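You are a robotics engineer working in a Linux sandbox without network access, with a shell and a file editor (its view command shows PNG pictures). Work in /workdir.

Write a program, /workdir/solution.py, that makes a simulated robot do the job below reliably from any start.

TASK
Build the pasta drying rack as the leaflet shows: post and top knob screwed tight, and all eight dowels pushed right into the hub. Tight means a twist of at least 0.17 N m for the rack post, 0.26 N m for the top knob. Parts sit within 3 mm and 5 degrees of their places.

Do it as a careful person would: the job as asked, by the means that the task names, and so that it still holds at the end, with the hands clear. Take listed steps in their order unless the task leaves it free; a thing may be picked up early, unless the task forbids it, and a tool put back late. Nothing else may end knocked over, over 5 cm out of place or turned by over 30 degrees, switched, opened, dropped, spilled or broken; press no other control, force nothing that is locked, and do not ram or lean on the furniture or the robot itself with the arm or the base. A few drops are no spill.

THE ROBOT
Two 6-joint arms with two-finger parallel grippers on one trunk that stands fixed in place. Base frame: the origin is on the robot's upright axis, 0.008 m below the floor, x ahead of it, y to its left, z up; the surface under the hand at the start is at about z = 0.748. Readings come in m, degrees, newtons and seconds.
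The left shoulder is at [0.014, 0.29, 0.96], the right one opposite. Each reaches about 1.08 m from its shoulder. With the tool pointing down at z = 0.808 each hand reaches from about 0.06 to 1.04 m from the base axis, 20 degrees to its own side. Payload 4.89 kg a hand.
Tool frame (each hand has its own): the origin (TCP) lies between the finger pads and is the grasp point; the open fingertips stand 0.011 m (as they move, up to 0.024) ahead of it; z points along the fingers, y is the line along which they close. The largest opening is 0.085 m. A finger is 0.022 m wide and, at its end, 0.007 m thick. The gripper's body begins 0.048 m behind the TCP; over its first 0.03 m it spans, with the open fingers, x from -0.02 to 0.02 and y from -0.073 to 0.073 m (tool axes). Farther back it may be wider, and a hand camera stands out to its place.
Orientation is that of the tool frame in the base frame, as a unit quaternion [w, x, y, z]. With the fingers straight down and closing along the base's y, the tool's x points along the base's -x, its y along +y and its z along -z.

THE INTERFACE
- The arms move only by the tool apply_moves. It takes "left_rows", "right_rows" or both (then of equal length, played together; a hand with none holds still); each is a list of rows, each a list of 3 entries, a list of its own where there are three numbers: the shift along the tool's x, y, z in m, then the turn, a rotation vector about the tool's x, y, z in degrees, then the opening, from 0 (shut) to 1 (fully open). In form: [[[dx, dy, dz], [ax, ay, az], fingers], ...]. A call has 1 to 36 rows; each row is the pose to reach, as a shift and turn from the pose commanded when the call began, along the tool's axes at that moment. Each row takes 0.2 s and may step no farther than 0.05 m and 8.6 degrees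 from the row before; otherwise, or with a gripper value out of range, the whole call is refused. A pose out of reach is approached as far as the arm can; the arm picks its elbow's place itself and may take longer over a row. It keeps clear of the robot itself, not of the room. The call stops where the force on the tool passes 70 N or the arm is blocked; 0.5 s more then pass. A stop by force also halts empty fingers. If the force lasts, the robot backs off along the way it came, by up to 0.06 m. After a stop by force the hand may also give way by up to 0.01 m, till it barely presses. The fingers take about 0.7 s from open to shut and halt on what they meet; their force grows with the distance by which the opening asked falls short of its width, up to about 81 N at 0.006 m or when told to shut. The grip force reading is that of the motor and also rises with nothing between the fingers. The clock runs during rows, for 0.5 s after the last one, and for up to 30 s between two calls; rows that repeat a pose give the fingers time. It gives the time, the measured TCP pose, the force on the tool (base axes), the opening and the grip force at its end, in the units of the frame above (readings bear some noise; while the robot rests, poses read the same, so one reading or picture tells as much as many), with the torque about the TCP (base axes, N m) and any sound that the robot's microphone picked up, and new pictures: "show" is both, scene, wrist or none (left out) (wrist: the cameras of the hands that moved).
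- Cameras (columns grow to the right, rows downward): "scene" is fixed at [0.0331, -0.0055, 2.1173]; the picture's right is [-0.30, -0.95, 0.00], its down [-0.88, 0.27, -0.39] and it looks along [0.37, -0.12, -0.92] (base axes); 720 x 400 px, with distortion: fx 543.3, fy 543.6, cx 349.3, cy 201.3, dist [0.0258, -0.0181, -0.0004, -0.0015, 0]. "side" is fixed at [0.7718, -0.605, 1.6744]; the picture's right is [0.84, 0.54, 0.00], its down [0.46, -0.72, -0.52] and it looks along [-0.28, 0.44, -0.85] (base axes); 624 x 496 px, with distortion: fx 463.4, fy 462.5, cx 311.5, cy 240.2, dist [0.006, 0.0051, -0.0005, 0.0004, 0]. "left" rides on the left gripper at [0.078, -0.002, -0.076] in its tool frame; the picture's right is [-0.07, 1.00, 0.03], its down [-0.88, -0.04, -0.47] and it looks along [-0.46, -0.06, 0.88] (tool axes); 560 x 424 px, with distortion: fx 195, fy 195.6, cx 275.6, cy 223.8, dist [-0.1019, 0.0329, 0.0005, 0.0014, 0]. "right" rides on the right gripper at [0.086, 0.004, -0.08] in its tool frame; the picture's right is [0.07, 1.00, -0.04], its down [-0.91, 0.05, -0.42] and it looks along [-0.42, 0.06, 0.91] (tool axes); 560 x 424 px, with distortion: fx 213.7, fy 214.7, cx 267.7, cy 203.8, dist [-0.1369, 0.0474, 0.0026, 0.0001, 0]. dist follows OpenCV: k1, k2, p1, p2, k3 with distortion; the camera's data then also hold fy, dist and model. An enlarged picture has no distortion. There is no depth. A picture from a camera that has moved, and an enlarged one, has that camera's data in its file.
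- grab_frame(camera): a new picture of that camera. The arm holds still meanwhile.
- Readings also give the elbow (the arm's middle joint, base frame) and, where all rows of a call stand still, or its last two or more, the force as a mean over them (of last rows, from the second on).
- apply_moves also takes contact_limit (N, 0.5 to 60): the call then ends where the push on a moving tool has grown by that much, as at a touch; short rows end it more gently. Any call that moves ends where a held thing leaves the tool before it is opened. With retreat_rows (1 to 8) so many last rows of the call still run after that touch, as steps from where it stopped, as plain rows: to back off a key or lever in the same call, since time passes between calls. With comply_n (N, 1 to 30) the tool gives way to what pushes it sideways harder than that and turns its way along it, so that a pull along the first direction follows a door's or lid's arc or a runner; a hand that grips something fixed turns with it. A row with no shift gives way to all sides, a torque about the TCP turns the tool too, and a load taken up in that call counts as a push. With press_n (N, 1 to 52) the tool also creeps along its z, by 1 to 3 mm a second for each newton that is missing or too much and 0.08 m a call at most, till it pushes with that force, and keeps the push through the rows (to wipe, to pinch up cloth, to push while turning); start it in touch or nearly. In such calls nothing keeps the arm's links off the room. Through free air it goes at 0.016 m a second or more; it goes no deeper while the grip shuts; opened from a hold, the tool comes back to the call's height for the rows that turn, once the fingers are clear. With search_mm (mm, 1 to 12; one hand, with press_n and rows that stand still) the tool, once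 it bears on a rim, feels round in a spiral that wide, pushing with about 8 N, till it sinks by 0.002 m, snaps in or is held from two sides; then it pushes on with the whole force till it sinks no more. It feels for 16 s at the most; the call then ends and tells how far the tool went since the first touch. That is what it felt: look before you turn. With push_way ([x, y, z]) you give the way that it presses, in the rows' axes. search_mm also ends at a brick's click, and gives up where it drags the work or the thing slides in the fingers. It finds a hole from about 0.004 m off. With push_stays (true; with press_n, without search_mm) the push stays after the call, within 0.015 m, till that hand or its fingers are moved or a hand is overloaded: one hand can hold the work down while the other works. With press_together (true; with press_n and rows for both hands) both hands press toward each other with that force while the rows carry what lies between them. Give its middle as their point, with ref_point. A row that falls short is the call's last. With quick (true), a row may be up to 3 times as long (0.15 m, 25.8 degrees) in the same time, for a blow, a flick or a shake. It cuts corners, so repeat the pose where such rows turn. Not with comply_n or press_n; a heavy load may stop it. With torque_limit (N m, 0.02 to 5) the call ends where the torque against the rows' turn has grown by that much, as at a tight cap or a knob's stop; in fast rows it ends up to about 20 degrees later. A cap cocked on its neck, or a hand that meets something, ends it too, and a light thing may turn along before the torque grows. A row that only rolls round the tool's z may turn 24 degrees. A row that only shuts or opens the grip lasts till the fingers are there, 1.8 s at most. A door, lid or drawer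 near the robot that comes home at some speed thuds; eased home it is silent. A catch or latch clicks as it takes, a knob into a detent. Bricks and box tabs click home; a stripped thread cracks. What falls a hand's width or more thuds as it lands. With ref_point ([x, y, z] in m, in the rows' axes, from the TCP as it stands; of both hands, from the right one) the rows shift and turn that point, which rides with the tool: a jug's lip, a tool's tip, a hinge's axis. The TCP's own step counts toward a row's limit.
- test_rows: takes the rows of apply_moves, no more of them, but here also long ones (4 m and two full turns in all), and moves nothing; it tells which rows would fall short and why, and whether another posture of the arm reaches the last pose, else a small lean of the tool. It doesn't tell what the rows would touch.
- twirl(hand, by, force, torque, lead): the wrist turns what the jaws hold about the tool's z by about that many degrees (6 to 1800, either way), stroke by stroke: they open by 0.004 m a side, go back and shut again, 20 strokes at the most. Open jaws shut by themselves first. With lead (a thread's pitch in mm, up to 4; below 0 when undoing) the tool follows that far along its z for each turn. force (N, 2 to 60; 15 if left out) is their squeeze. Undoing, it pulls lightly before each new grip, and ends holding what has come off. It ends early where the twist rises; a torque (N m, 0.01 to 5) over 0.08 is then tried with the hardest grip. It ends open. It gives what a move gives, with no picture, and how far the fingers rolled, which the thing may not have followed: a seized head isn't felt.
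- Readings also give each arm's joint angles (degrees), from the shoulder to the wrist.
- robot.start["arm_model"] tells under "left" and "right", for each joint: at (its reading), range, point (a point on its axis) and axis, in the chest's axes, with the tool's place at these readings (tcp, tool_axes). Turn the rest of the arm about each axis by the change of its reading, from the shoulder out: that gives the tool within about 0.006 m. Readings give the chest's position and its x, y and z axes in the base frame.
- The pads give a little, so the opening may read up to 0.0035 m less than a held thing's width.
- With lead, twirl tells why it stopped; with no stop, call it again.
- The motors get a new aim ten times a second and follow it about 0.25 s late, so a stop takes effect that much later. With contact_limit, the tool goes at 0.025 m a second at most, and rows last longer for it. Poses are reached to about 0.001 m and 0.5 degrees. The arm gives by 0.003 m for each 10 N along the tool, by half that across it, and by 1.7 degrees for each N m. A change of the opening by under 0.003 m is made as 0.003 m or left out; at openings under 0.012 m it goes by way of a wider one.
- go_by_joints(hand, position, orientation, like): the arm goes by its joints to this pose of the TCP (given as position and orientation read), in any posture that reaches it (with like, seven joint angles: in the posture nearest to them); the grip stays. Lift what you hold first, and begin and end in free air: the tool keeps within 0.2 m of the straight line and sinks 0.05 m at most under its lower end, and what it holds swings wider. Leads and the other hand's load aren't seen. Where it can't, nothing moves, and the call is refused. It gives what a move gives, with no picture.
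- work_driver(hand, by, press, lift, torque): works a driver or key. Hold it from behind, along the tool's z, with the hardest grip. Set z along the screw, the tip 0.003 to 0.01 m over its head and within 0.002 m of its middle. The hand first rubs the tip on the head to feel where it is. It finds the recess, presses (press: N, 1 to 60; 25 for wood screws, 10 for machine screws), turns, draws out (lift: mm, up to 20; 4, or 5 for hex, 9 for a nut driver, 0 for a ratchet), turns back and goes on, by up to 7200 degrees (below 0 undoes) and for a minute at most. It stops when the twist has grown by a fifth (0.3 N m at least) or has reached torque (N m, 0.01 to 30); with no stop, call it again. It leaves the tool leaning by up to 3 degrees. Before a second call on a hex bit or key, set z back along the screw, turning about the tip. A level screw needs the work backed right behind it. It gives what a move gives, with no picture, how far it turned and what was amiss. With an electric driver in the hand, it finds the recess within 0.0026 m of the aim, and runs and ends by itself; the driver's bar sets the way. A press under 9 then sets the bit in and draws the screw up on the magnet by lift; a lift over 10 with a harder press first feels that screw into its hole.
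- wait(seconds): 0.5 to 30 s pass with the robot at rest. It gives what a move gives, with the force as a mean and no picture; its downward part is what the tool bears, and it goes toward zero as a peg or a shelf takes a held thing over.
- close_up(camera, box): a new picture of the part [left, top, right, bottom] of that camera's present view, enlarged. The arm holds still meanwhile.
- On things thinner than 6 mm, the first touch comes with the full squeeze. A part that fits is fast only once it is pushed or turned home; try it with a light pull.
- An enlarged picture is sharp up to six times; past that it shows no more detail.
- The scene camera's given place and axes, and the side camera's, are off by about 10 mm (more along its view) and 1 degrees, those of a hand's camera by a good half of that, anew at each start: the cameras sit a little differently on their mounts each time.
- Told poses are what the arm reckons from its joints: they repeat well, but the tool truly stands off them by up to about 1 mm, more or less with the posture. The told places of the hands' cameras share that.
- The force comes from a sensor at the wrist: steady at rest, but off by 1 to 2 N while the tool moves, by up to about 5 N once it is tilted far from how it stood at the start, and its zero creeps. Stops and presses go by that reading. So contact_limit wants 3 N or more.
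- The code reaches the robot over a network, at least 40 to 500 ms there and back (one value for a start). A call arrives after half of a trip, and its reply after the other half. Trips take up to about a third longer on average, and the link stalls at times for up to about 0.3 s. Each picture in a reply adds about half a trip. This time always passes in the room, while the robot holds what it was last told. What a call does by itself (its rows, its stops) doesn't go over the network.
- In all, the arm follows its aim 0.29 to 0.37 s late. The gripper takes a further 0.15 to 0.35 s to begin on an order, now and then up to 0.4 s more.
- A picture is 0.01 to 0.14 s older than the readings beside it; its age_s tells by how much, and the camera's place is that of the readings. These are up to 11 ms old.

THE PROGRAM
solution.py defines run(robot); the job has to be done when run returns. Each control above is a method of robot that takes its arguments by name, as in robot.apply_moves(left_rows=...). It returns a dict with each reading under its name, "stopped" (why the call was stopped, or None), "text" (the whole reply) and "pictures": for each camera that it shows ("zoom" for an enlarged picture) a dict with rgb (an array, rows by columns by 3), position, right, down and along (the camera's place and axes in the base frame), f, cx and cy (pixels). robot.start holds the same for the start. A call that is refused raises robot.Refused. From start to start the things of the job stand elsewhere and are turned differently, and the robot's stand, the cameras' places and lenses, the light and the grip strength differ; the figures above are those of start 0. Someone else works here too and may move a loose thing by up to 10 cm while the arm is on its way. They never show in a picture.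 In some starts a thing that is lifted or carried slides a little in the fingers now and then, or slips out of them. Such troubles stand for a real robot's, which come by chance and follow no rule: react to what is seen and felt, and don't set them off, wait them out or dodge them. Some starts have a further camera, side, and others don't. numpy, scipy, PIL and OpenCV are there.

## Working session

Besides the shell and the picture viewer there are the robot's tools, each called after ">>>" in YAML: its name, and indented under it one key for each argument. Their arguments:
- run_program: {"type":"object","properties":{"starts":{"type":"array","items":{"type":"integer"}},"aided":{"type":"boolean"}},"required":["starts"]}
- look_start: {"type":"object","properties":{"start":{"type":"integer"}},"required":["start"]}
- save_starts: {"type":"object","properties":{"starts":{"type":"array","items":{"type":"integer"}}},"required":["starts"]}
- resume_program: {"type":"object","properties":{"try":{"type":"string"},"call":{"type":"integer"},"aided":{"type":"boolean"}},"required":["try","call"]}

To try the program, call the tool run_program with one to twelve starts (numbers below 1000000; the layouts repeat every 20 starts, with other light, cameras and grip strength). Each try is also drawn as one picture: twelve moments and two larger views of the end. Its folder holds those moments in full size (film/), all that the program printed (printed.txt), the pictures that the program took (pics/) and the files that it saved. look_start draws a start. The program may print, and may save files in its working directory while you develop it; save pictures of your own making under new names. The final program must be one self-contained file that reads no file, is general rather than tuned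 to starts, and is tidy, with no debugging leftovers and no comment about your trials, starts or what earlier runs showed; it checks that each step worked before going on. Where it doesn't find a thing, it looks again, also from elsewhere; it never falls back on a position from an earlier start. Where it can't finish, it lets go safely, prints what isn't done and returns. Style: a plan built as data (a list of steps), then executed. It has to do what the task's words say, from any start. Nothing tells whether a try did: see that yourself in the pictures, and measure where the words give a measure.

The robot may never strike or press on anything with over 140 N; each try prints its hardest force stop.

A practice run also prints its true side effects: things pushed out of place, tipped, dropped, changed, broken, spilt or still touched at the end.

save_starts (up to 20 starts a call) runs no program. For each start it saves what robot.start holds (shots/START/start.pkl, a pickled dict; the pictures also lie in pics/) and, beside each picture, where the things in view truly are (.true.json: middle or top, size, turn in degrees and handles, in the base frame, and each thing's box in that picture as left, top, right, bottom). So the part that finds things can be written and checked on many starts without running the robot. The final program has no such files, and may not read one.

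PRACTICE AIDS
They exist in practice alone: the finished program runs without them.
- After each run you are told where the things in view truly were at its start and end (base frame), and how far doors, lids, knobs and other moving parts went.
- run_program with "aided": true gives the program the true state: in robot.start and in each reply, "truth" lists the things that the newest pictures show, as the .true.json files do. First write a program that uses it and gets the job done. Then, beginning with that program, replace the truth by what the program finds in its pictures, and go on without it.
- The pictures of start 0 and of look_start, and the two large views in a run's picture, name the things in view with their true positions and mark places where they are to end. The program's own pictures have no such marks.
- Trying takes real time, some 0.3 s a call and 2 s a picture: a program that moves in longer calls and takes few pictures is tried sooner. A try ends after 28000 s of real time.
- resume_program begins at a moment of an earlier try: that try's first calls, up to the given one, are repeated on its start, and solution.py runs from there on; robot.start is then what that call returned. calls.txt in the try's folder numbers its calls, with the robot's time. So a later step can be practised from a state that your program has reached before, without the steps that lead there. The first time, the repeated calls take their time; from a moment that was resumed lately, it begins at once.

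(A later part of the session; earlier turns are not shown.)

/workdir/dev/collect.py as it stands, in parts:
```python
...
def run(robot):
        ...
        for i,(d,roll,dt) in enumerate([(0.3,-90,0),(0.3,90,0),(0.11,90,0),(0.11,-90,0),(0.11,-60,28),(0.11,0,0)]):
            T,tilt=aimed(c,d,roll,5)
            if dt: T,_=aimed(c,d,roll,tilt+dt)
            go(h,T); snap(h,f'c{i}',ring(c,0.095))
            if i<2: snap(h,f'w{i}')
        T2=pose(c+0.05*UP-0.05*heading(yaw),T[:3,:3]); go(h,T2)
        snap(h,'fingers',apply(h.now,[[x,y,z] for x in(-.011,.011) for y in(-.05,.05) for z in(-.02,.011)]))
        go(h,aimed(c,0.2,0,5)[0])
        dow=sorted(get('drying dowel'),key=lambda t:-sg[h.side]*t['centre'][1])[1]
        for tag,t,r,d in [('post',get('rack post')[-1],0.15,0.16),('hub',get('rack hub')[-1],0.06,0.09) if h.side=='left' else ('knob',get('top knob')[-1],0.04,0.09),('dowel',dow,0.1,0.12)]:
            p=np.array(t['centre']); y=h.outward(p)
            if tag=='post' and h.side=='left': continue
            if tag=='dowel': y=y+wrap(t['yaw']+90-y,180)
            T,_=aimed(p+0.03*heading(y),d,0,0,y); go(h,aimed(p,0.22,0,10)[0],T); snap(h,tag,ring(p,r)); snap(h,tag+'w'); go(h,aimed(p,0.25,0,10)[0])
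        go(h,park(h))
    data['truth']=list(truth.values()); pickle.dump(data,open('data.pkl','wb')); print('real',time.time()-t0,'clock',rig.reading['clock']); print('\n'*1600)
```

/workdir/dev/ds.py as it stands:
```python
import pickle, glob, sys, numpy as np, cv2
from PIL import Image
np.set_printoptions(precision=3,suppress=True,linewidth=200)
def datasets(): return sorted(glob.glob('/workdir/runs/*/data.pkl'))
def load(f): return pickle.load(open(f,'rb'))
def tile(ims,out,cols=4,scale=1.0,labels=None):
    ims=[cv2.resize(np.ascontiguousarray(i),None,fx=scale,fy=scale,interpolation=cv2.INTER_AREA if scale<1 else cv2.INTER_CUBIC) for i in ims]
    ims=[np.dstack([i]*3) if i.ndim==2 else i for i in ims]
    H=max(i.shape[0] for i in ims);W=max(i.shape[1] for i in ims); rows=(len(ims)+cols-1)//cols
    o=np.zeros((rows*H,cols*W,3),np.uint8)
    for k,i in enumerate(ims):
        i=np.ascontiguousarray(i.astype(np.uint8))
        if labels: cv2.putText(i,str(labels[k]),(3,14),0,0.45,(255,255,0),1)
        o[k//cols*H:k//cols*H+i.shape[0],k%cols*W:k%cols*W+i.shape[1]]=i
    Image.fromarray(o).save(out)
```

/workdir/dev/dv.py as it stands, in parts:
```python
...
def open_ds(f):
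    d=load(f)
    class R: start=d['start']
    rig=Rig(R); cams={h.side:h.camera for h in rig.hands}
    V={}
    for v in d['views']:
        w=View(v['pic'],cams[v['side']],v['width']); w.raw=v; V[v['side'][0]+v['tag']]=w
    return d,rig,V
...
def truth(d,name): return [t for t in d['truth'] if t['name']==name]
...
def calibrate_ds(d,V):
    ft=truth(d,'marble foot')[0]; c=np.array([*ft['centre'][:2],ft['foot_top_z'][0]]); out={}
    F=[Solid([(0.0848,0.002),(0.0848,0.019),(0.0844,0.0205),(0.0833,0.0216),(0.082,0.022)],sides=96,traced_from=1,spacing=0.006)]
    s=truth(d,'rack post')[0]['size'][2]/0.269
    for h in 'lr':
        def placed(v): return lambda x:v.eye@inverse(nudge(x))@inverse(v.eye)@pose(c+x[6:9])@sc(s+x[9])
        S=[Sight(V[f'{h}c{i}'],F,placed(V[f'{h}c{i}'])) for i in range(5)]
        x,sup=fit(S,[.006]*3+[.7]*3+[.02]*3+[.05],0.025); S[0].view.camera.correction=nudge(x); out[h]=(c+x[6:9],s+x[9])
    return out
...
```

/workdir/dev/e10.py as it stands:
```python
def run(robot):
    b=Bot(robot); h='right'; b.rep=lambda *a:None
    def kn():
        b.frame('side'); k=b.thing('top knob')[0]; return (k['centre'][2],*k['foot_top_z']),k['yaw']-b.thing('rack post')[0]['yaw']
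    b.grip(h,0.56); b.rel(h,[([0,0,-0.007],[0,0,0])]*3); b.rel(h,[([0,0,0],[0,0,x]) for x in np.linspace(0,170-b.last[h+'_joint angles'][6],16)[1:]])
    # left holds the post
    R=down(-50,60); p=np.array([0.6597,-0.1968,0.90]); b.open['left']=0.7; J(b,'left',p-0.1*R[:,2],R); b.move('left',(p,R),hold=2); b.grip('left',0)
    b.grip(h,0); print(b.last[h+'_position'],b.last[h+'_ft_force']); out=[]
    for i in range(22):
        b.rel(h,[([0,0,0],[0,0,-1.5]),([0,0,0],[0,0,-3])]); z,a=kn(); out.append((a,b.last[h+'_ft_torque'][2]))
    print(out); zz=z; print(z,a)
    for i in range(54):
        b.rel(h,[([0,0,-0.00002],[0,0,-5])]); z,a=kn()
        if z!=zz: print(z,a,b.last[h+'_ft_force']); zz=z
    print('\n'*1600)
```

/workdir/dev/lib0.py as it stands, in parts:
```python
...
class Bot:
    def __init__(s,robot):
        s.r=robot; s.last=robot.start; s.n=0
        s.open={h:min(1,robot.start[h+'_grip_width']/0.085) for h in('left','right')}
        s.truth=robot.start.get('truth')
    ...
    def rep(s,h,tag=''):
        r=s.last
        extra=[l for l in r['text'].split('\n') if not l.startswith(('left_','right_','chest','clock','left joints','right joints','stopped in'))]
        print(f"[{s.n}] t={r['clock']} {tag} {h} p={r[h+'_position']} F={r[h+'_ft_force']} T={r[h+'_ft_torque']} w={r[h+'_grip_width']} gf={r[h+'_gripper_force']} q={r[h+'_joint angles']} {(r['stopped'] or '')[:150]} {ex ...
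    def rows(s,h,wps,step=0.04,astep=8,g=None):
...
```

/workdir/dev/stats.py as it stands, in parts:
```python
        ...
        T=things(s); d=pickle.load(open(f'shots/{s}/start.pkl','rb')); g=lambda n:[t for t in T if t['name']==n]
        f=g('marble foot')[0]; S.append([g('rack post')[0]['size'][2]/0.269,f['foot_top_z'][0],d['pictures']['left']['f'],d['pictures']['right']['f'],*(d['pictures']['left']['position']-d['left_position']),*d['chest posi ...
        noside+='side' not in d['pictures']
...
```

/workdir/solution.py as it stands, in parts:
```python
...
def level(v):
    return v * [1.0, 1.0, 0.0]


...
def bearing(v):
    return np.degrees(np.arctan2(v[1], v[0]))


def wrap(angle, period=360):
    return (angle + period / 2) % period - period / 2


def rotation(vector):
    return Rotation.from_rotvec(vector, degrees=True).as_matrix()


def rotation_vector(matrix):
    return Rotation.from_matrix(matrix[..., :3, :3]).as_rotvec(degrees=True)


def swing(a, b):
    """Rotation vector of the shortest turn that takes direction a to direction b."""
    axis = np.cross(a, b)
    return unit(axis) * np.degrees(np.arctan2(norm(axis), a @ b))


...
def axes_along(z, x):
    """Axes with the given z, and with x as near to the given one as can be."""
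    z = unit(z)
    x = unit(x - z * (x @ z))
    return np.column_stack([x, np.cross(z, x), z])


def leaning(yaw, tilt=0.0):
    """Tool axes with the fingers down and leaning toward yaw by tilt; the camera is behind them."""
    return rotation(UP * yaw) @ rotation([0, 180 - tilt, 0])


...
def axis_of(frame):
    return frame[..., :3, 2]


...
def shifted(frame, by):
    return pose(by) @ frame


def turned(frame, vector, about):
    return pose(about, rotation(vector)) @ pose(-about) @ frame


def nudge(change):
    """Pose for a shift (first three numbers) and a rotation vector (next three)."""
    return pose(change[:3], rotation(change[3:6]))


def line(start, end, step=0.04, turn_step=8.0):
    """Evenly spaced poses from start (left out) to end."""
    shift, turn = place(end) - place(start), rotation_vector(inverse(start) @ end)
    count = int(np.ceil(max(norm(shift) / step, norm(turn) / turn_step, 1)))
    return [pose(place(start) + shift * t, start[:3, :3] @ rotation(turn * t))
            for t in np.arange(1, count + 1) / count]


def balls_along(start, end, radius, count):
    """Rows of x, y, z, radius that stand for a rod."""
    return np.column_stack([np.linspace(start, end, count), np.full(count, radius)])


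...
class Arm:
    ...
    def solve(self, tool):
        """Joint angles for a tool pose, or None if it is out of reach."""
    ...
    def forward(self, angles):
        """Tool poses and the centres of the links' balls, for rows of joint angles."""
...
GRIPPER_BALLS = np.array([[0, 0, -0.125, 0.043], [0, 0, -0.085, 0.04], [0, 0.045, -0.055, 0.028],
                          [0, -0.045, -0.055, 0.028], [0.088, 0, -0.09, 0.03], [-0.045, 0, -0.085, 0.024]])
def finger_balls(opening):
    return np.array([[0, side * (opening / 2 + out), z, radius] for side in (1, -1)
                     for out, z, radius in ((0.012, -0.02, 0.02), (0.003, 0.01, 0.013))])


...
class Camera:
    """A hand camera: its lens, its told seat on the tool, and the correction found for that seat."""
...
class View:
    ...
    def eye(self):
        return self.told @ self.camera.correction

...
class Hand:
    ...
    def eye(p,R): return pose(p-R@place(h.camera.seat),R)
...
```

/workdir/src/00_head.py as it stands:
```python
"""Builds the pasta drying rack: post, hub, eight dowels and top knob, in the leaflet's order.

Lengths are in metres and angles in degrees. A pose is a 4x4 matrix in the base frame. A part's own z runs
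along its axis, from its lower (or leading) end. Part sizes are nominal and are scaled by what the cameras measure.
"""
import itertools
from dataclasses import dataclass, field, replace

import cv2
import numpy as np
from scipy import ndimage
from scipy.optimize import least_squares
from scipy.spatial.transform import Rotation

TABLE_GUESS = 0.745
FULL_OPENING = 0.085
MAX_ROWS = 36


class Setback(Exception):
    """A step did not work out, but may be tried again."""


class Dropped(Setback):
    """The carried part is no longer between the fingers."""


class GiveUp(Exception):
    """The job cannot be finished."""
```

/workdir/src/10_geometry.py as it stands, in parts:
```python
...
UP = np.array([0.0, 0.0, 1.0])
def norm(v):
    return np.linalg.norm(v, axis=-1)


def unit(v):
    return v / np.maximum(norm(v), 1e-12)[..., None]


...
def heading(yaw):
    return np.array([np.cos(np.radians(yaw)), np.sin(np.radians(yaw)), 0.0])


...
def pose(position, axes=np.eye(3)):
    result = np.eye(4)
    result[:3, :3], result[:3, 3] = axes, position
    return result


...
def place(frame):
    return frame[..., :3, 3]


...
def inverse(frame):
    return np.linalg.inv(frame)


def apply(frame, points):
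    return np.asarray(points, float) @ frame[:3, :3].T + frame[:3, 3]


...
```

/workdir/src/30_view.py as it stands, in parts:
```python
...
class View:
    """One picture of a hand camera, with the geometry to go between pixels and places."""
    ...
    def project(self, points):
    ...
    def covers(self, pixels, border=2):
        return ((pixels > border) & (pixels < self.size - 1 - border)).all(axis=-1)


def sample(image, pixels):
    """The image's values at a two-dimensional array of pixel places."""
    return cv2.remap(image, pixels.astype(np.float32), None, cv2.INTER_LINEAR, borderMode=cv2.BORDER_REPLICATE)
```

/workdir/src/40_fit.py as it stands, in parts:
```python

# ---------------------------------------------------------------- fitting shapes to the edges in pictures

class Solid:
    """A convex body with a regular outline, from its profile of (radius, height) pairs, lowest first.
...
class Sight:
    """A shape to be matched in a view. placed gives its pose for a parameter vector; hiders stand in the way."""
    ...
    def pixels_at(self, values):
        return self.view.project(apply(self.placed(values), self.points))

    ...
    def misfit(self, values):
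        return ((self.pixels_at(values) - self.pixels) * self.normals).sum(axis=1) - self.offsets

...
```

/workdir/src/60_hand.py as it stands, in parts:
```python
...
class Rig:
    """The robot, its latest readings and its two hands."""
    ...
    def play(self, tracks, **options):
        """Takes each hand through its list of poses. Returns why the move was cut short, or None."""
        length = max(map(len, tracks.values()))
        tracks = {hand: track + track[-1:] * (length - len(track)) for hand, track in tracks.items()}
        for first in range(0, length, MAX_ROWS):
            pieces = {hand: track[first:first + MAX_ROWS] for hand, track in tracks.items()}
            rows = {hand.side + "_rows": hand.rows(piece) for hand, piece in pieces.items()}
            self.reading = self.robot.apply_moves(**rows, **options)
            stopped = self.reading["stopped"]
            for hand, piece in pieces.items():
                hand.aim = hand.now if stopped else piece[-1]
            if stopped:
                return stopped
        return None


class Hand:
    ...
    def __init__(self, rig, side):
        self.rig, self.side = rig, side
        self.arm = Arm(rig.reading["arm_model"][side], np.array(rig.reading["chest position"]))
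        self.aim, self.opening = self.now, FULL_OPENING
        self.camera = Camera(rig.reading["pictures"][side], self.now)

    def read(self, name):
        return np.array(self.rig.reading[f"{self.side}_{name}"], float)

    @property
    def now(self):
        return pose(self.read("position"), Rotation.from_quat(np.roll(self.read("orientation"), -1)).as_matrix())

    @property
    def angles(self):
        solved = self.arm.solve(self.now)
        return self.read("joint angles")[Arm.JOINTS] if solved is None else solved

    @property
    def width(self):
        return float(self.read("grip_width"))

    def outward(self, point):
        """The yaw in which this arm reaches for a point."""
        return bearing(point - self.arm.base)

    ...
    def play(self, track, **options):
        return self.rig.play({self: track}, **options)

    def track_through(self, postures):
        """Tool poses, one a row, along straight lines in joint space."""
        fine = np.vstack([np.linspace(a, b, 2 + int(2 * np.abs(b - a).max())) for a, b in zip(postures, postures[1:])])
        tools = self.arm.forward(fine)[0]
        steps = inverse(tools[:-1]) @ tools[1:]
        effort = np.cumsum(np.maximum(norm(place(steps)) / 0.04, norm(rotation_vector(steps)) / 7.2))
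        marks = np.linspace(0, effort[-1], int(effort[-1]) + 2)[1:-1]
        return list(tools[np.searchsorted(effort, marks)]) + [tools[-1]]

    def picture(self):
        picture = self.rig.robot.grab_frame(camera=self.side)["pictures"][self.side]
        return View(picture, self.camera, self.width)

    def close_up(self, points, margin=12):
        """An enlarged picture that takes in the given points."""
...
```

View /workdir/viz/t.png

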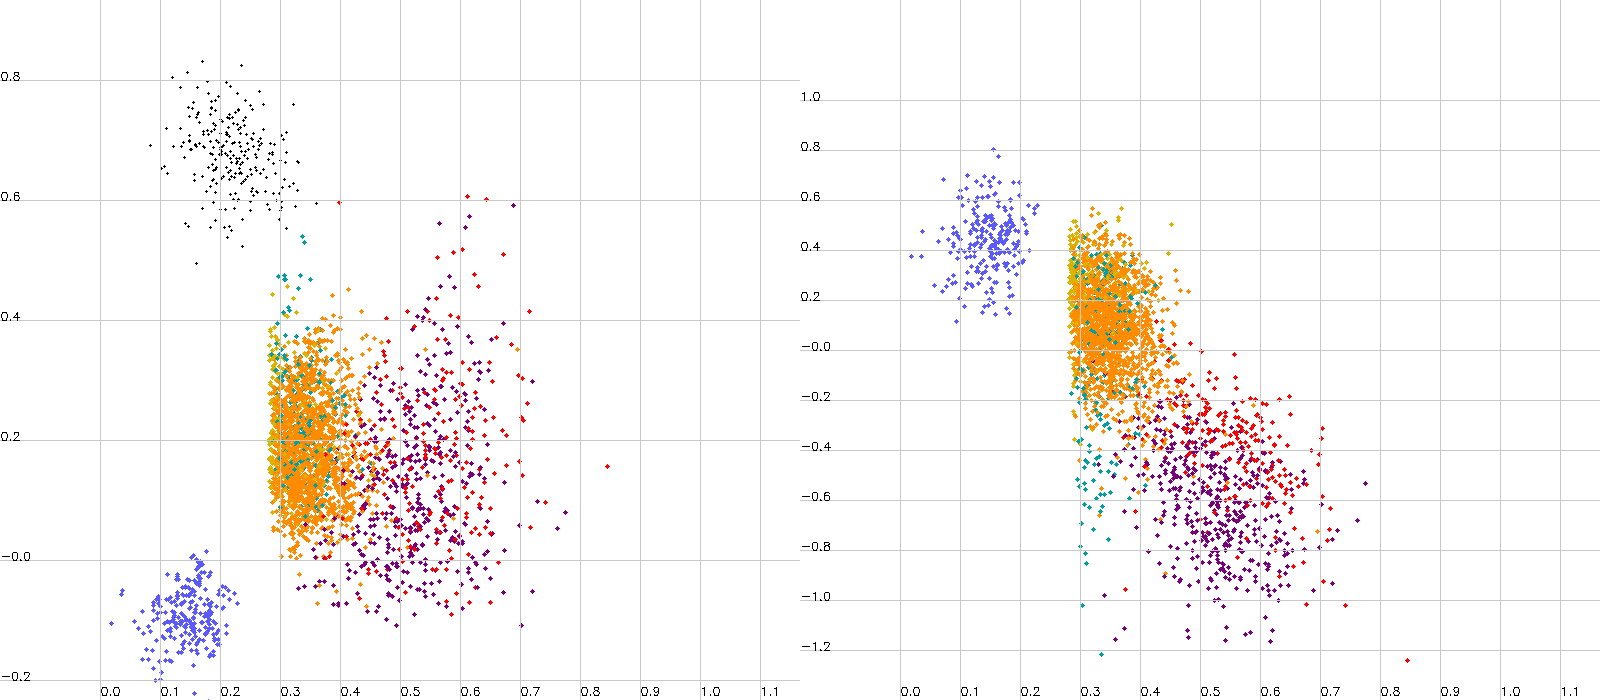

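```bash
cd /workdir && cat > src/42_shapes.py <<'E'

# ---------------------------------------------------------------- the parts' shapes

FOOT_TOP = 0.022
POST_SHOULDER, POST_LENGTH = 0.22, 0.269
HUB_FACE, HUB_HEIGHT, HOLE_HEIGHT, HOLE_DEPTH = 0.036, 0.04, 0.012, 0.02
DOWEL_LENGTH = 0.16
KNOB_HEIGHT = 0.034
THREAD_PITCH = 0.00125

FOOT = [Solid([(0.0848, 0.002), (0.0848, 0.019), (0.0844, 0.0205), (0.0833, 0.0216), (0.082, FOOT_TOP)],
              sides=96, traced_from=1, spacing=0.006)]
POST = [Solid([(0.015, 0), (0.015, 0.219), (0.014, POST_SHOULDER)], spacing=0.004),
        Solid([(0.0071, POST_SHOULDER), (0.0071, 0.258), (0.005, 0.26)], sides=20),
        Solid([(0.0038, 0.26), (0.0038, 0.268), (0.003, POST_LENGTH)], sides=12)]
HUB = [Solid([(HUB_FACE, 0), (HUB_FACE, 0.024)], sides=8, creases=(0, 1)),
       Solid([(0.018, 0.024), (0.018, 0.038), (0.016, HUB_HEIGHT)], creases=(1,))]
DOWEL = [Solid([(0.0048, 0), (0.006, 0.0012), (0.006, 0.1588), (0.0048, DOWEL_LENGTH)], sides=24, spacing=0.003)]
KNOB = [Solid([(0.015, 0), (0.015, 0.012)], sides=48),
        Solid([(0.015, 0.012), (0.018, 0.019), (0.018, 0.0274), (0.0156, 0.031), (0.0088, KNOB_HEIGHT)], sides=48)]
BLOCK = [Solid([(1, 0), (1, 1)], sides=4, traced_from=2)]


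def block(start, end, half_x, half_y):
    """The matrix that stretches BLOCK from start to end."""
    return pose(start, np.column_stack([[half_x, 0, 0], [0, half_y, 0], np.subtract(end, start)]))


def fingertip_reach(opening):
    return 0.024 - 0.057 + np.sqrt(0.057 ** 2 - (opening / 2 - 0.006) ** 2)


def gripper_hiders(tool, opening):
    """Blocks that cover a gripper, a little generously."""
    tip, half = fingertip_reach(opening), opening / 2
    blocks = [block([0, 0, -0.14], [0, 0, -0.062], 0.035, 0.04)]
    for side in (1, -1):
        blocks += [block([0, side * (half + 0.0045), tip - 0.045], [0, side * (half + 0.0035), tip + 0.002], 0.013, 0.0055),
                   block([0, side * (half + 0.019), tip - 0.05], [0, side * (half + 0.007), tip - 0.004], 0.011, 0.008),
                   block([0, side * 0.036, -0.075], [0, side * (half + 0.017), tip - 0.041], 0.022, 0.022)]
    return [(BLOCK, tool @ matrix) for matrix in blocks]

E
cat > src/45_find.py <<'E'

# ---------------------------------------------------------------- finding things on the table by their colours

GREEN, PALE, WOOD, RED = range(4)


def ramp(values, low, high):
    return np.clip((values - low) / (high - low), 0, 1)


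def level_grid(middle, half, cell):
    """Points on a level plane; the first index runs along x, the second along y."""
    x, y = (np.arange(-size, size, cell) for size in np.broadcast_to(half, 2))
    return np.stack(np.meshgrid(x, y, [0.0], indexing="ij"), axis=-1)[:, :, 0] + middle


def unhidden(view, hiders):
    """1 where the picture shows neither the own gripper nor one of the hiders."""
    mask = np.ones(view.rgb.shape[:2], np.float32)
    for shape, at in gripper_hiders(view.tool, view.opening) + list(hiders):
        for solid in shape:
            corners = apply(at, solid.corners)
            corners = corners[apply(inverse(view.eye), corners)[:, 2] > 0.005]
            if len(corners) > 2:
                cv2.fillConvexPoly(mask, cv2.convexHull(view.project(corners).astype(np.int32)), 0)
    return cv2.erode(mask, np.ones((5, 5)))


def colour_classes(view, usable):
    """Each pixel's likeness to table, marble, light wood and red wood, judged against the table's colour."""
    red, green, blue = np.log(cv2.GaussianBlur(view.rgb.astype(np.float32), (0, 0), 0.8) + 8).transpose(2, 0, 1)
    tones = np.dstack([red - green, green - blue, green])
    pixels = view.project(level_grid([0.65, -0.05, TABLE_GUESS], (0.35, 0.6), 0.005))
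    lying = sample(tones, pixels)[view.covers(pixels) & (sample(usable, pixels) > 0.5)]
    if len(lying) < 50:
        return np.zeros((*usable.shape, 4), np.float32)
    greenness = 0.4 * lying[:, 1] - lying[:, 0]
    table = np.median(lying[greenness > np.percentile(greenness, 88) - 0.07], axis=0)
    redder, yellower, lighter = (tones - table).transpose(2, 0, 1)
    warm = ramp(redder + 0.5 * yellower, 0.17, 0.3)
    foreign = ramp(redder - 0.4 * np.minimum(yellower, 0.05), 0.055, 0.105)
    blond = ramp(lighter - 2 * (redder - 0.33), -0.7, -0.25)
    return np.dstack([(1 - foreign) * ramp(lighter, -1.2, -0.9) * ramp(lighter, 0.65, 0.45),
                      np.maximum(foreign * ramp(lighter, -0.15, 0.1), ramp(lighter, 0.3, 0.5)) * (1 - warm),
                      warm * blond, warm * (1 - blond)]).astype(np.float32)


@dataclass(frozen=True)
class Pattern:
    """How a thing looks from above: a disc or bar of some colours, with other colours around it."""

    colours: tuple
    around: tuple
    radius: float
    length: float = 0.0


class TopView:
    """The colour classes of some pictures, laid flat on one level plane."""

    def __init__(self, views, middle, half, cell, hiders=()):
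        self.points, self.cell = level_grid(middle, half, cell), cell
        total = weight = 0
        for view in views:
            usable, pixels = unhidden(view, hiders), view.project(self.points)
            steepness = unit(place(view.eye) - self.points)[..., 2]
            share = view.covers(pixels) * sample(usable, pixels) * ramp(steepness, 0.35, 1) ** 2
            total = total + sample(colour_classes(view, usable), pixels) * share[..., None]
            weight = weight + share
        self.classes = (total / (weight + 1e-4)[..., None]).astype(np.float32)

    def share(self, colours, points):
        """How much of the given colours lies at the given places."""
        cells = (points - self.points[0, 0])[None, :, 1::-1] / self.cell
        return float((sample(self.classes, cells) @ np.array(colours)).mean())

    def find(self, pattern, scale, least):
        """Places that look like the pattern, best first, as (score, point, yaw of a bar)."""
        radius, length = pattern.radius * scale, pattern.length * scale
        inner, outer = (self.classes @ np.float32(colours) for colours in (pattern.colours, pattern.around))
        size = np.ceil((length / 2 + radius + 0.015) / self.cell)
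        offsets = level_grid([self.cell / 2, self.cell / 2, 0], (size + 0.5) * self.cell - 1e-9, self.cell)
        yaws = np.arange(0, 180, 3) if length else [0]

        def outside(points, yaw):
            if not length:
                return norm(points) - radius
            return np.maximum(np.abs(points @ heading(yaw)) - length / 2, np.abs(points @ heading(yaw + 90)) - radius)

        def mean_under(image, kernel):
            return cv2.filter2D(image, -1, np.float32(kernel / kernel.sum()), borderType=cv2.BORDER_CONSTANT)

        scores = []
        for yaw in yaws:
            gap = outside(offsets, yaw)
            border = ramp(gap, 0.001, 0.004) * ramp(gap, 0.014, 0.008)
            scores.append(mean_under(inner, ramp(gap, 0.0005, -0.002)) + mean_under(outer, border) - 1)
        best, best_yaw = np.max(scores, axis=0), np.argmax(scores, axis=0)
        found = []
        while best.max() > least:
            cell = np.unravel_index(best.argmax(), best.shape)
            found.append((float(best[cell]), self.points[cell], yaws[best_yaw[cell]]))
            best[outside(self.points - self.points[cell], yaws[best_yaw[cell]]) < 0.008] = 0
        return found


FOOT_PATTERN = Pattern((0, 1, 0.3, 0), (1, 0, 0.7, 0.7), 0.085)
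POST_PATTERN = Pattern((0, 0.2, 1, 0.2), (1, 0, 0, 1), 0.015, POST_SHOULDER)
HUB_PATTERN = Pattern((0, 0, 0.7, 1), (1, 0.8, 0.3, 0), 0.038)
DOWEL_PATTERN = Pattern((0, 0.3, 1, 0), (1, 0.6, 0, 1), 0.006, DOWEL_LENGTH)
KNOB_PATTERN = Pattern((0, 0.2, 1, 0.6), (1, 0.7, 0, 0.5), 0.018)

E
cat > src/50_room.py <<'E'

# ---------------------------------------------------------------- what stands in the way

class Room:
    """Distances to whatever stands on the table: space is free where some picture sees the table through it."""

    CELL, TALLEST = 0.01, 0.3
    MIDDLE, HALF = np.array([0.7, 0.0, 0.0]), (0.7, 1.1)

    def __init__(self, table, views=()):
        ground = level_grid(self.MIDDLE + table * UP, self.HALF, self.CELL)
        self.corner = ground[0, 0]
        self.heights = self.carve(ground, views) if views else np.full(ground.shape[:2], self.TALLEST)
        levels = np.arange(0, 0.8, self.CELL)
        solid = levels <= self.heights[..., None]
        inside = np.maximum(ndimage.distance_transform_edt(solid) - 1, 0)
        self.field = ((ndimage.distance_transform_edt(~solid) - inside) * self.CELL).astype(np.float32)

    def carve(self, ground, views):
        levels = np.arange(0, self.TALLEST + 0.001, 0.02)
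        free = np.zeros((len(levels), *ground.shape[:2]), int)
        for view in views:
            usable = unhidden(view, ())
            green = cv2.blur(colour_classes(view, usable)[..., GREEN], (3, 3)) * usable > 0.6
            green = np.float32(cv2.erode(cv2.morphologyEx(np.uint8(green), cv2.MORPH_OPEN, np.ones((7, 7))), np.ones((5, 5))))
            for layer, height in zip(free, levels):
                if height < place(view.eye)[2] - ground[0, 0, 2] - 0.05:
                    pixels = view.project(ground + height * UP)
                    layer += view.covers(pixels) & (sample(green, pixels) > 0.5)
        patches = ndimage.label(ndimage.binary_closing(free[0] > 1, iterations=4))[0]
        bare = np.argwhere(patches == 1 + np.bincount(patches.ravel())[1:].argmax())
        corners = cv2.boxPoints(cv2.minAreaRect(np.float32(bare)))
        self.on_table = cv2.fillConvexPoly(np.zeros(ground.shape[:2], np.uint8), np.int32(corners[:, ::-1].round()), 1) > 0
        heights = np.minimum(((free == 0) * (levels[:, None, None] + 0.02)).max(axis=0), self.TALLEST)
        heights = heights * (self.on_table & (free[0] == 0))
        cells = np.stack(np.indices(heights.shape), axis=-1)
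        for edge in (corners + np.roll(corners, 1, axis=0)) / 2:
            outward = unit(edge - corners.mean(axis=0))
            beyond = (cells - edge) @ outward * self.CELL
            if outward[0] > 0.7:
                heights[beyond > 0.03] = 1.0
            elif outward[0] > -0.7:
                heights = np.maximum(heights, (beyond > 0.1) * (ground[..., 0] > 0.45) * self.TALLEST)
        return heights

    def distance(self, points):
        cells = np.moveaxis((points - self.corner) / self.CELL, -1, 0)
        return ndimage.map_coordinates(self.field, cells, order=1, mode="nearest") + np.minimum(cells[2], 0) * self.CELL

    def over_table(self, point):
        cell = np.clip(np.rint((point - self.corner)[:2] / self.CELL).astype(int), 0, np.array(self.on_table.shape) - 1)
        return self.on_table[tuple(cell)]

E
cat > /tmp/a.py <<'E'
exec(open('/workdir/dev/dv.py').read())
import time
ims=[]
for f in datasets():
    d,rig,V=open_ds(f); t=time.time()
    st=[View(d['start']['pictures'][h.side],h.camera,0.085) for h in rig.hands]
    tv=TopView(st+[V[k] for k in('ls0','rs0','ls1','rs1')],[0.68,0,0.765],(0.45,0.85),0.004)
    c=truth(d,'marble foot')[0]['centre']; print('foot',[(round(a,2),((p-c)[:2]*1000).round()) for a,p,y in tv.find(FOOT_PATTERN,1,0.2)],round(time.time()-t,1))
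    o=calibrate_ds(d,V); c,s=o['r']; views=st+[V[k] for k in('ls0','rs0','ls1','rs1','lw0','lw1','rw0','rw1')]; t=time.time()
    room=Room(c[2],views); print('room',time.time()-t); t=time.time()
    tv=TopView(views,[0.68,0,c[2]+0.027],(0.45,0.85),0.002)
    for n,pat in(('rack post',POST_PATTERN),('rack hub',HUB_PATTERN),('top knob',KNOB_PATTERN),('drying dowel',DOWEL_PATTERN)):
        print(n,[(round(a,2),int(min(norm((p-q['centre'])[:2]) for q in truth(d,n))*1000)) for a,p,y in tv.find(pat,s,0.35) if room.over_table(p)][:11],round(time.time()-t,1))
    ims.append((tv.classes@np.array([[0,120,0],[255,255,255],[255,200,0],[200,0,0]]))[::-1,::-1].clip(0,255).astype(np.uint8))
    H=cv2.resize(cv2.applyColorMap((room.heights/0.33*255).clip(0,255).astype(np.uint8),cv2.COLORMAP_JET)[...,::-1]//(2-room.on_table[...,None].astype(np.uint8)),None,fx=4,fy=4,interpolation=0)[::-1,::-1].copy()
    for q in d['truth']:
        if q['size'][2]>0.06 and q['name'] not in('drying dowel','rack post'): u=(int((1.1-q['centre'][1])*400),int((1.4-q['centre'][0])*400)); cv2.circle(H,u,3,(255,255,255),-1); cv2.putText(H,'%.2f'%q['size'][2],u,0,.5,(255,255,255))
    ims.append(H[60:510])
tile(ims,'/workdir/viz/t.png',2,0.8)
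E
python3 /tmp/a.py
```

```text
foot [(0.45, array([11., -5.])), (0.38, array([211., 391.])), (0.31, array([175.,  95.])), (0.21, array([183., 203.]))] 0.2
room 0.8835229873657227
rack post [(0.47, 29), (0.43, 387), (0.39, 241), (0.37, 279), (0.37, 334), (0.37, 476)] 2.5
rack hub [(0.57, 2)] 2.5
top knob [(0.73, 0), (0.45, 286), (0.44, 520), (0.44, 498), (0.38, 692), (0.37, 603)] 2.6
drying dowel [(0.72, 2), (0.69, 2), (0.67, 1), (0.66, 1), (0.66, 2), (0.65, 2), (0.62, 3), (0.61, 2), (0.36, 284), (0.36, 278)] 4.0
foot [(0.63, array([ -4., -10.])), (0.3, array([188., 250.])), (0.29, array([196., -46.])), (0.28, array([ 184., -250.])), (0.21, array([184.,  62.]))] 0.1
room 0.8028976917266846
rack post [(0.64, 27), (0.45, 438), (0.43, 414), (0.42, 393), (0.41, 352), (0.4, 305), (0.39, 334), (0.39, 377), (0.39, 277), (0.39, 90)] 2.3
rack hub [(0.56, 0)] 2.4
top knob [(0.79, 1), (0.53, 267), (0.48, 115), (0.42, 281), (0.42, 499), (0.41, 424), (0.41, 556), (0.4, 277), (0.36, 158), (0.36, 152), (0.35, 452)] 2.5
drying dowel [(0.8, 1), (0.8, 3), (0.79, 0), (0.77, 1), (0.76, 3), (0.74, 1), (0.73, 1), (0.72, 2), (0.42, 269), (0.4, 232), (0.37, 280)] 3.8
foot [(0.63, array([2., 0.])), (0.4, array([ 222., -320.])), (0.29, array([338., 316.])), (0.28, array([250.,   8.])), (0.22, array([-194.,  756.])), (0.21, array([270., 100.]))] 0.2
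room 0.8363196849822998
rack post [(0.61, 29), (0.4, 332), (0.4, 383), (0.39, 418), (0.38, 87), (0.36, 221), (0.36, 459), (0.36, 488)] 2.3
rack hub [(0.6, 4), (0.42, 726)] 2.3
top knob [(0.76, 1), (0.55, 341), (0.48, 222), (0.39, 632), (0.38, 490), (0.37, 518), (0.36, 464), (0.36, 215)] 2.4
drying dowel [(0.78, 1), (0.76, 3), (0.72, 2), (0.72, 3), (0.71, 1), (0.7, 1), (0.69, 2), (0.63, 1), (0.39, 153), (0.38, 266), (0.36, 154)] 3.7
foot [(0.69, array([-12.,   8.])), (0.36, array([140., 336.])), (0.26, array([172.,  48.])), (0.21, array([160., 156.]))] 0.1
room 0.8154463768005371
rack post [(0.62, 26), (0.4, 451), (0.39, 239), (0.39, 360), (0.39, 363), (0.38, 317), (0.38, 90), (0.38, 403), (0.37, 279), (0.37, 315)] 2.3
rack hub [(0.51, 0), (0.47, 749)] 2.3
top knob [(0.72, 4), (0.55, 368), (0.47, 172), (0.45, 487), (0.39, 609), (0.39, 138), (0.35, 634)] 2.4
drying dowel [(0.75, 1), (0.75, 1), (0.73, 1), (0.72, 3), (0.7, 1), (0.66, 2), (0.64, 2), (0.62, 1), (0.42, 197), (0.38, 279)] 3.7
```

View /workdir/viz/t.png

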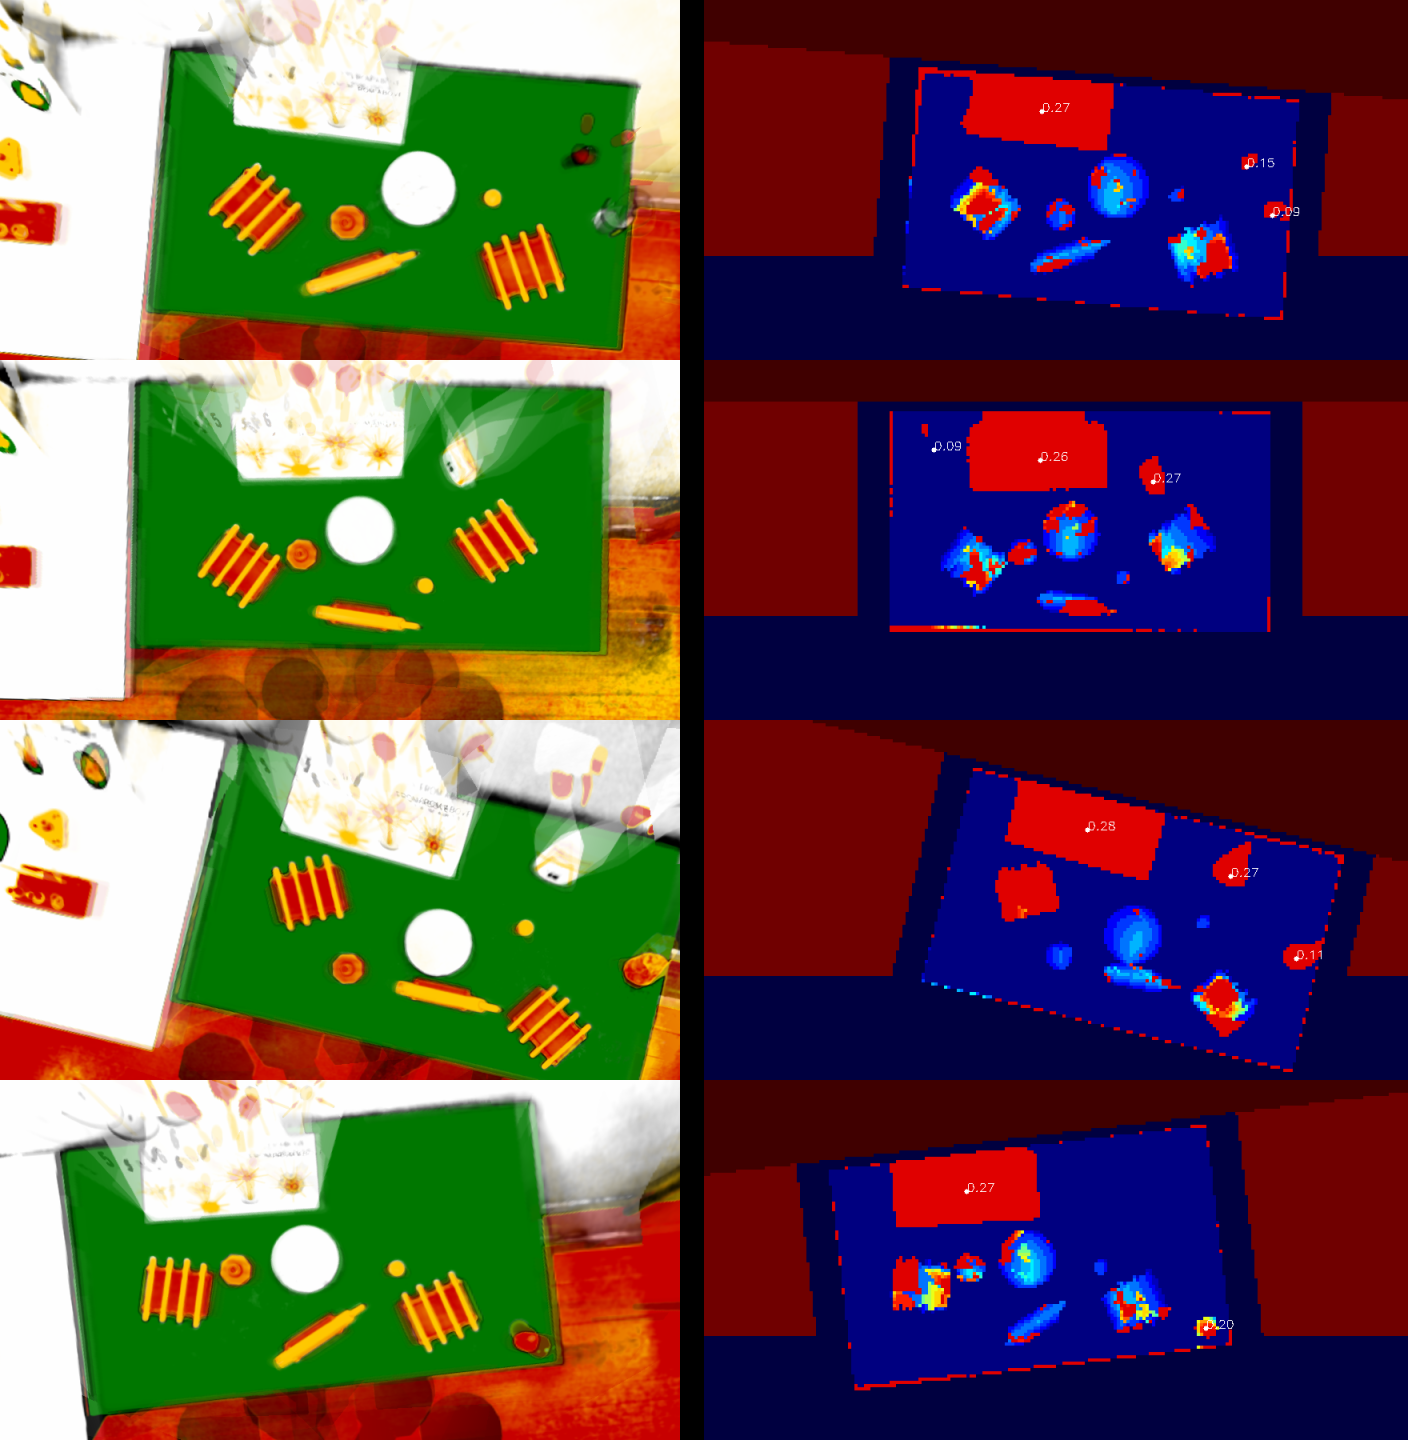

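```bash
cd /workdir && cat > src/50_room.py <<'E'

# ---------------------------------------------------------------- what stands in the way

class Room:
    """Distances to the wall and to whatever else stands on the table, all of which is taken to be tall."""

    CELL, TALL = 0.01, 0.29

    def __init__(self, views, table, parts, hiders=()):
        top = TopView(views, [0.7, 0, table], (0.7, 1.1), self.CELL, hiders)
        ground, bare = top.points, top.classes[..., GREEN] > 0.5
        patches = ndimage.label(ndimage.binary_opening(bare, iterations=2))[0]
        if not patches.any():
            raise Setback("the table is not in view")
        cells = np.argwhere(patches == 1 + np.bincount(patches.ravel())[1:].argmax())
        corners = cv2.boxPoints(cv2.minAreaRect(np.float32(cells))) * self.CELL + ground[0, 0, :2]
        self.corner = ground[0, 0]
        self.edges = (corners + np.roll(corners, 1, axis=0)) / 2
        self.outward = unit(self.edges - corners.mean(axis=0))
        beyond = self.beyond_edges(ground)
        taken = ~bare & (beyond.max(axis=-1) < -0.01)
        for ball in parts:
            taken &= norm(level(ground - ball[:3])) > ball[3]
        things = ndimage.label(ndimage.binary_opening(taken, np.ones((2, 2))))[0]
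        slim = (np.bincount(things.ravel()) < 300)[things]
        taken = (things > 0) | ndimage.binary_dilation(slim, iterations=3)
        sides = np.abs(self.outward[:, 0]) < 0.7
        taken |= (beyond[..., sides].max(axis=-1, initial=0) > 0.12) & (ground[..., 0] > 0.5)
        self.heights = np.where(beyond[..., self.outward[:, 0].argmax()] > 0.02, 1.0, np.where(taken, self.TALL, -1))
        solid = np.arange(0, 0.8, self.CELL) <= self.heights[..., None]
        self.field = np.float32(ndimage.distance_transform_edt(~solid) * self.CELL)

    def beyond_edges(self, points):
        return ((points[..., None, :2] - self.edges) * self.outward).sum(axis=-1)

    def distance(self, points):
        cells = np.moveaxis((points - self.corner) / self.CELL, -1, 0)
        return ndimage.map_coordinates(self.field, cells, order=1, mode="nearest")


class Pilot:
    """Judges arm postures by their clearance, and finds clear ways between them."""

    MARGIN = 0.04

    def __init__(self, rig):
        self.rig, self.room = rig, None
        self.floor = TABLE_GUESS + Room.TALL
        self.rack = np.empty((0, 4))

    def crowding(self, hand, postures, riders=None, other_at=None, floor=None):
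        """For each posture: 0 if all is clear, about 1 for each ball that just touches something."""
        centres, radii = hand.arm.balls(postures, hand.riders if riders is None else riders)
        other = self.rig.other(hand)
        places, sizes = other.arm.balls(other.angles if other_at is None else other_at, other.riders)
        balls = np.vstack([np.column_stack([places[0], sizes]), self.rack])
        gaps = [(2, (cdist(centres.reshape(-1, 3), balls[:, :3]) - balls[:, 3]).min(axis=1).reshape(len(centres), -1)),
                (1, centres[..., 2] - (self.floor if floor is None else floor))]
        if self.room:
            gaps.append((1, self.room.distance(centres)))
        return sum(weight * (np.clip(1 - (gap - radii) / self.MARGIN, 0, 2) ** 3).sum(axis=1) for weight, gap in gaps)

    def strain(self, hand, tools, other_at=None):
        """How awkward a series of nearby tool poses is; the other arm is taken to be at rest unless given."""
        postures = [hand.arm.solve(tool) for tool in tools]
        if any(posture is None for posture in postures) or np.ptp(postures, axis=0).max() > 170:
            return np.inf
        other_at = self.rig.other(hand).rest_angles if other_at is None else other_at
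        crowding = self.crowding(hand, postures, GRIPPER_BALLS, other_at, self.floor - 0.025).max()
        return crowding + 0.3 * ramp(min(map(hand.arm.slack, postures)), 15, 0) ** 2

    def sweep(self, hand, tools, about):
        """How far, each way, the hand can swing these poses round an upright axis."""
        bearable = min(self.strain(hand, tools), 3) + 0.3
        ends = []
        for way in (-10, 10):
            angle = 0
            while abs(angle) < 330 and self.strain(hand, [turned(tool, UP * turn, about) for tool in tools
                                                          for turn in (angle, angle + way)]) < bearable:
                angle += way
            ends.append(angle)
        return ends

    def leg_cost(self, hand, start, end):
        degrees = np.abs((end - start) * [1.5, 1.5, 1, 0.6, 0.6, 0.5]).max()
        return 10 + degrees * (1 + 40 * self.crowding(hand, np.linspace(start, end, 2 + int(degrees / 2))).mean())

    def route(self, hand, end):
        """The postures to pass through, from the present one to end."""
        start = hand.angles
        if self.crowding(hand, np.linspace(start, end, 50)).max() < 0.02:
            return [start, end]
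        nodes = [start, end]
        for tool, rise in itertools.product(hand.arm.forward(np.linspace(start, end, 3))[0], (0.06, 0.15, 0.27, 0.38)):
            inward = unit(level(hand.arm.base - place(tool)))
            options = [hand.arm.solve(shifted(tool, UP * rise + inward * back)) for back in (0, 0.1, 0.2, 0.3)]
            nodes += [posture for posture in options if posture is not None][:2]
        costs = np.zeros((len(nodes), len(nodes)))
        for i, k in itertools.combinations(range(len(nodes)), 2):
            costs[i, k] = self.leg_cost(hand, nodes[i], nodes[k])
        before = dijkstra(costs, directed=False, indices=1, return_predecessors=True)[1]
        order = [0]
        while order[-1] != 1:
            order.append(before[order[-1]])
        return [nodes[i] for i in order]

    def travel(self, hand, goal):
        end = hand.arm.solve(goal)
        if end is None:
            raise Setback(f"a place is out of the {hand.side} hand's reach")
        if np.abs(end - hand.angles).max() > 1:
            hand.aim = hand.now
            hand.follow(hand.track_through(self.route(hand, end)) + [goal])

E
python3 - <<'E'
import re
p='/workdir/src/00_head.py'; s=open(p).read()
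s=s.replace("from scipy.optimize import least_squares\n","from scipy.sparse.csgraph import dijkstra\nfrom scipy.spatial.distance import cdist\n").replace("dataclass, field, replace","dataclass, field")
s=s.replace('''

class GiveUp(Exception):
    """The job cannot be finished."""
''','')
open(p,'w').write(s)
p='/workdir/src/45_find.py'; s=open(p).read(); s=s[:s.index("\nFOOT_PATTERN")]; open(p,'w').write(s)
p='/workdir/src/60_hand.py'; s=open(p).read()
s=s.replace('''                hand.aim = hand.now if stopped else piece[-1]
            if stopped:''','''                hand.aim = hand.now if stopped else piece[-1]
            for hand in self.hands:
                hand.check_load()
            if stopped:''')
s=s.replace('''        self.camera = Camera(rig.reading["pictures"][side], self.now)
''','''        self.camera = Camera(rig.reading["pictures"][side], self.now)
        self.flank = np.sign(self.arm.base[1])
        self.rest = pose([0.48, 0.5 * self.flank, 1.2], leaning(0))
        self.rest_angles = self.arm.solve(self.rest)
        self.load = None
''')
s=s.replace('''    def outward(self''','''    @property
    def riders(self):
        """Balls, in the tool's frame, for the gripper and what it carries."""
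        return np.vstack([GRIPPER_BALLS, finger_balls(max(self.width, self.opening))] + ([self.load.balls] if self.load else []))

    def outward(self''')
s=s.replace('''    def track_through(''','''    def follow(self, track):
        if self.play(track):
            raise Setback(f"the {self.side} hand was stopped on its way")

    def move(self, goal, step=0.03):
        self.follow(line(self.aim, goal, step) + [goal])

    def settle(self, goal, within=0.0003):
        """Goes to a pose in free air and takes out what error is left."""
        self.move(goal)
        for _ in range(3):
            error = inverse(goal) @ self.now
            if norm(place(error)) < within and norm(rotation_vector(error)) < 600 * within:
                break
            self.aim = self.now
            self.move(goal)

    def feel(self, goal, step=0.0015, force=5):
        """Creeps toward a pose, and tells whether something was touched on the way."""
        return bool(self.play(line(self.aim, goal, step), contact_limit=force))

    def grip(self, opening):
        self.opening = opening
        self.play([self.aim])

    def wrench(self):
        """Force and torque on the tool at the end of the last move."""
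        return np.array([self.read("ft_force"), self.read("ft_torque")])

    def weigh(self):
        """Force and torque on the tool at rest."""
        self.play([self.aim] * 3)
        return self.wrench()

    def give(self, force):
        """How far the tool yields to a force."""
        axes = self.aim[:3, :3]
        return axes @ (axes.T @ force * [0.00015, 0.00015, 0.0003])

    def check_load(self):
        if self.load and self.width < 0.6 * self.load.width:
            name, self.load = self.load.kind.name, None
            raise Dropped(f"the {name} slipped out of the {self.side} hand")

    def track_through(''')
open(p,'w').write(s)
E
cat > src/70_bench.py <<'E'

# ---------------------------------------------------------------- looking at the work and fetching parts

@dataclass(frozen=True, eq=False)
class Kind:
    """A kind of part. waist is its width where it is held, and held_at how far along its axis that is."""

    name: str
    shape: list
    pattern: Pattern
    length: float
    radius: float
    waist: float = 0.0
    held_at: float = 0.0
    tilts: tuple = ()
    cradle: float = 0.0


TOP_TILTS = (0, 10, 20, 28, 36)
FOOT_KIND = Kind("foot", FOOT, Pattern((0, 1, 0.3, 0), (1, 0, 0.7, 0.7), 0.085), FOOT_TOP, 0.085)
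POST_KIND = Kind("post", POST, Pattern((0, 0.2, 1, 0.1), (1, 0, 0, 0.9), 0.015, POST_SHOULDER), POST_LENGTH, 0.015,
                 waist=0.03, held_at=0.09, tilts=(-35, -27), cradle=0.033)
HUB_KIND = Kind("hub", HUB, Pattern((0, 0, 0.7, 1), (1, 0.6, 0.2, 0), 0.038), HUB_HEIGHT, 0.039,
                waist=0.036, held_at=0.0335, tilts=TOP_TILTS)
DOWEL_KIND = Kind("dowel", DOWEL, Pattern((0, 0.3, 1, 0), (1, 0.6, 0, 1), 0.006, DOWEL_LENGTH), DOWEL_LENGTH, 0.006,
                  waist=0.012, held_at=0.1, tilts=(25, 15, 33, 5), cradle=0.024)
KNOB_KIND = Kind("knob", KNOB, Pattern((0, 0.2, 1, 0.5), (1, 0.5, 0, 0.4), 0.018), KNOB_HEIGHT, 0.018,
                 waist=0.036, held_at=0.0235, tilts=TOP_TILTS)
PARTS = {POST_KIND: 1, HUB_KIND: 1, DOWEL_KIND: 8, KNOB_KIND: 1}


@dataclass
class Load:
    """A part in a hand: its pose in the tool's frame, and where it was taken from."""

    kind: Kind
    in_hand: np.ndarray
    source: np.ndarray
    width: float
    scale: float

    @property
    def balls(self):
        length, radius = self.kind.length * self.scale, self.kind.radius * self.scale
        inset = min(radius, length / 2)
        return balls_along(*apply(self.in_hand, [UP * inset, UP * (length - inset)]), radius, 1 + int(length / 0.03))


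def pinch(point, depth, yaw, tilt, width):
    """The tool pose that has point between its pads and its fingertips' lowest corner depth below it."""
    inset = (depth - 0.011 * abs(np.sin(np.radians(tilt)))) / np.cos(np.radians(tilt))
    axes = leaning(yaw, tilt)
    return pose(point - axes[:, 2] * (fingertip_reach(width) - inset), axes)


class Bench:
    """Knows where the things on the table are, and picks parts up."""

    def __init__(self, robot):
        self.rig = Rig(robot)
        self.hands, self.pilot = self.rig.hands, Pilot(self.rig)
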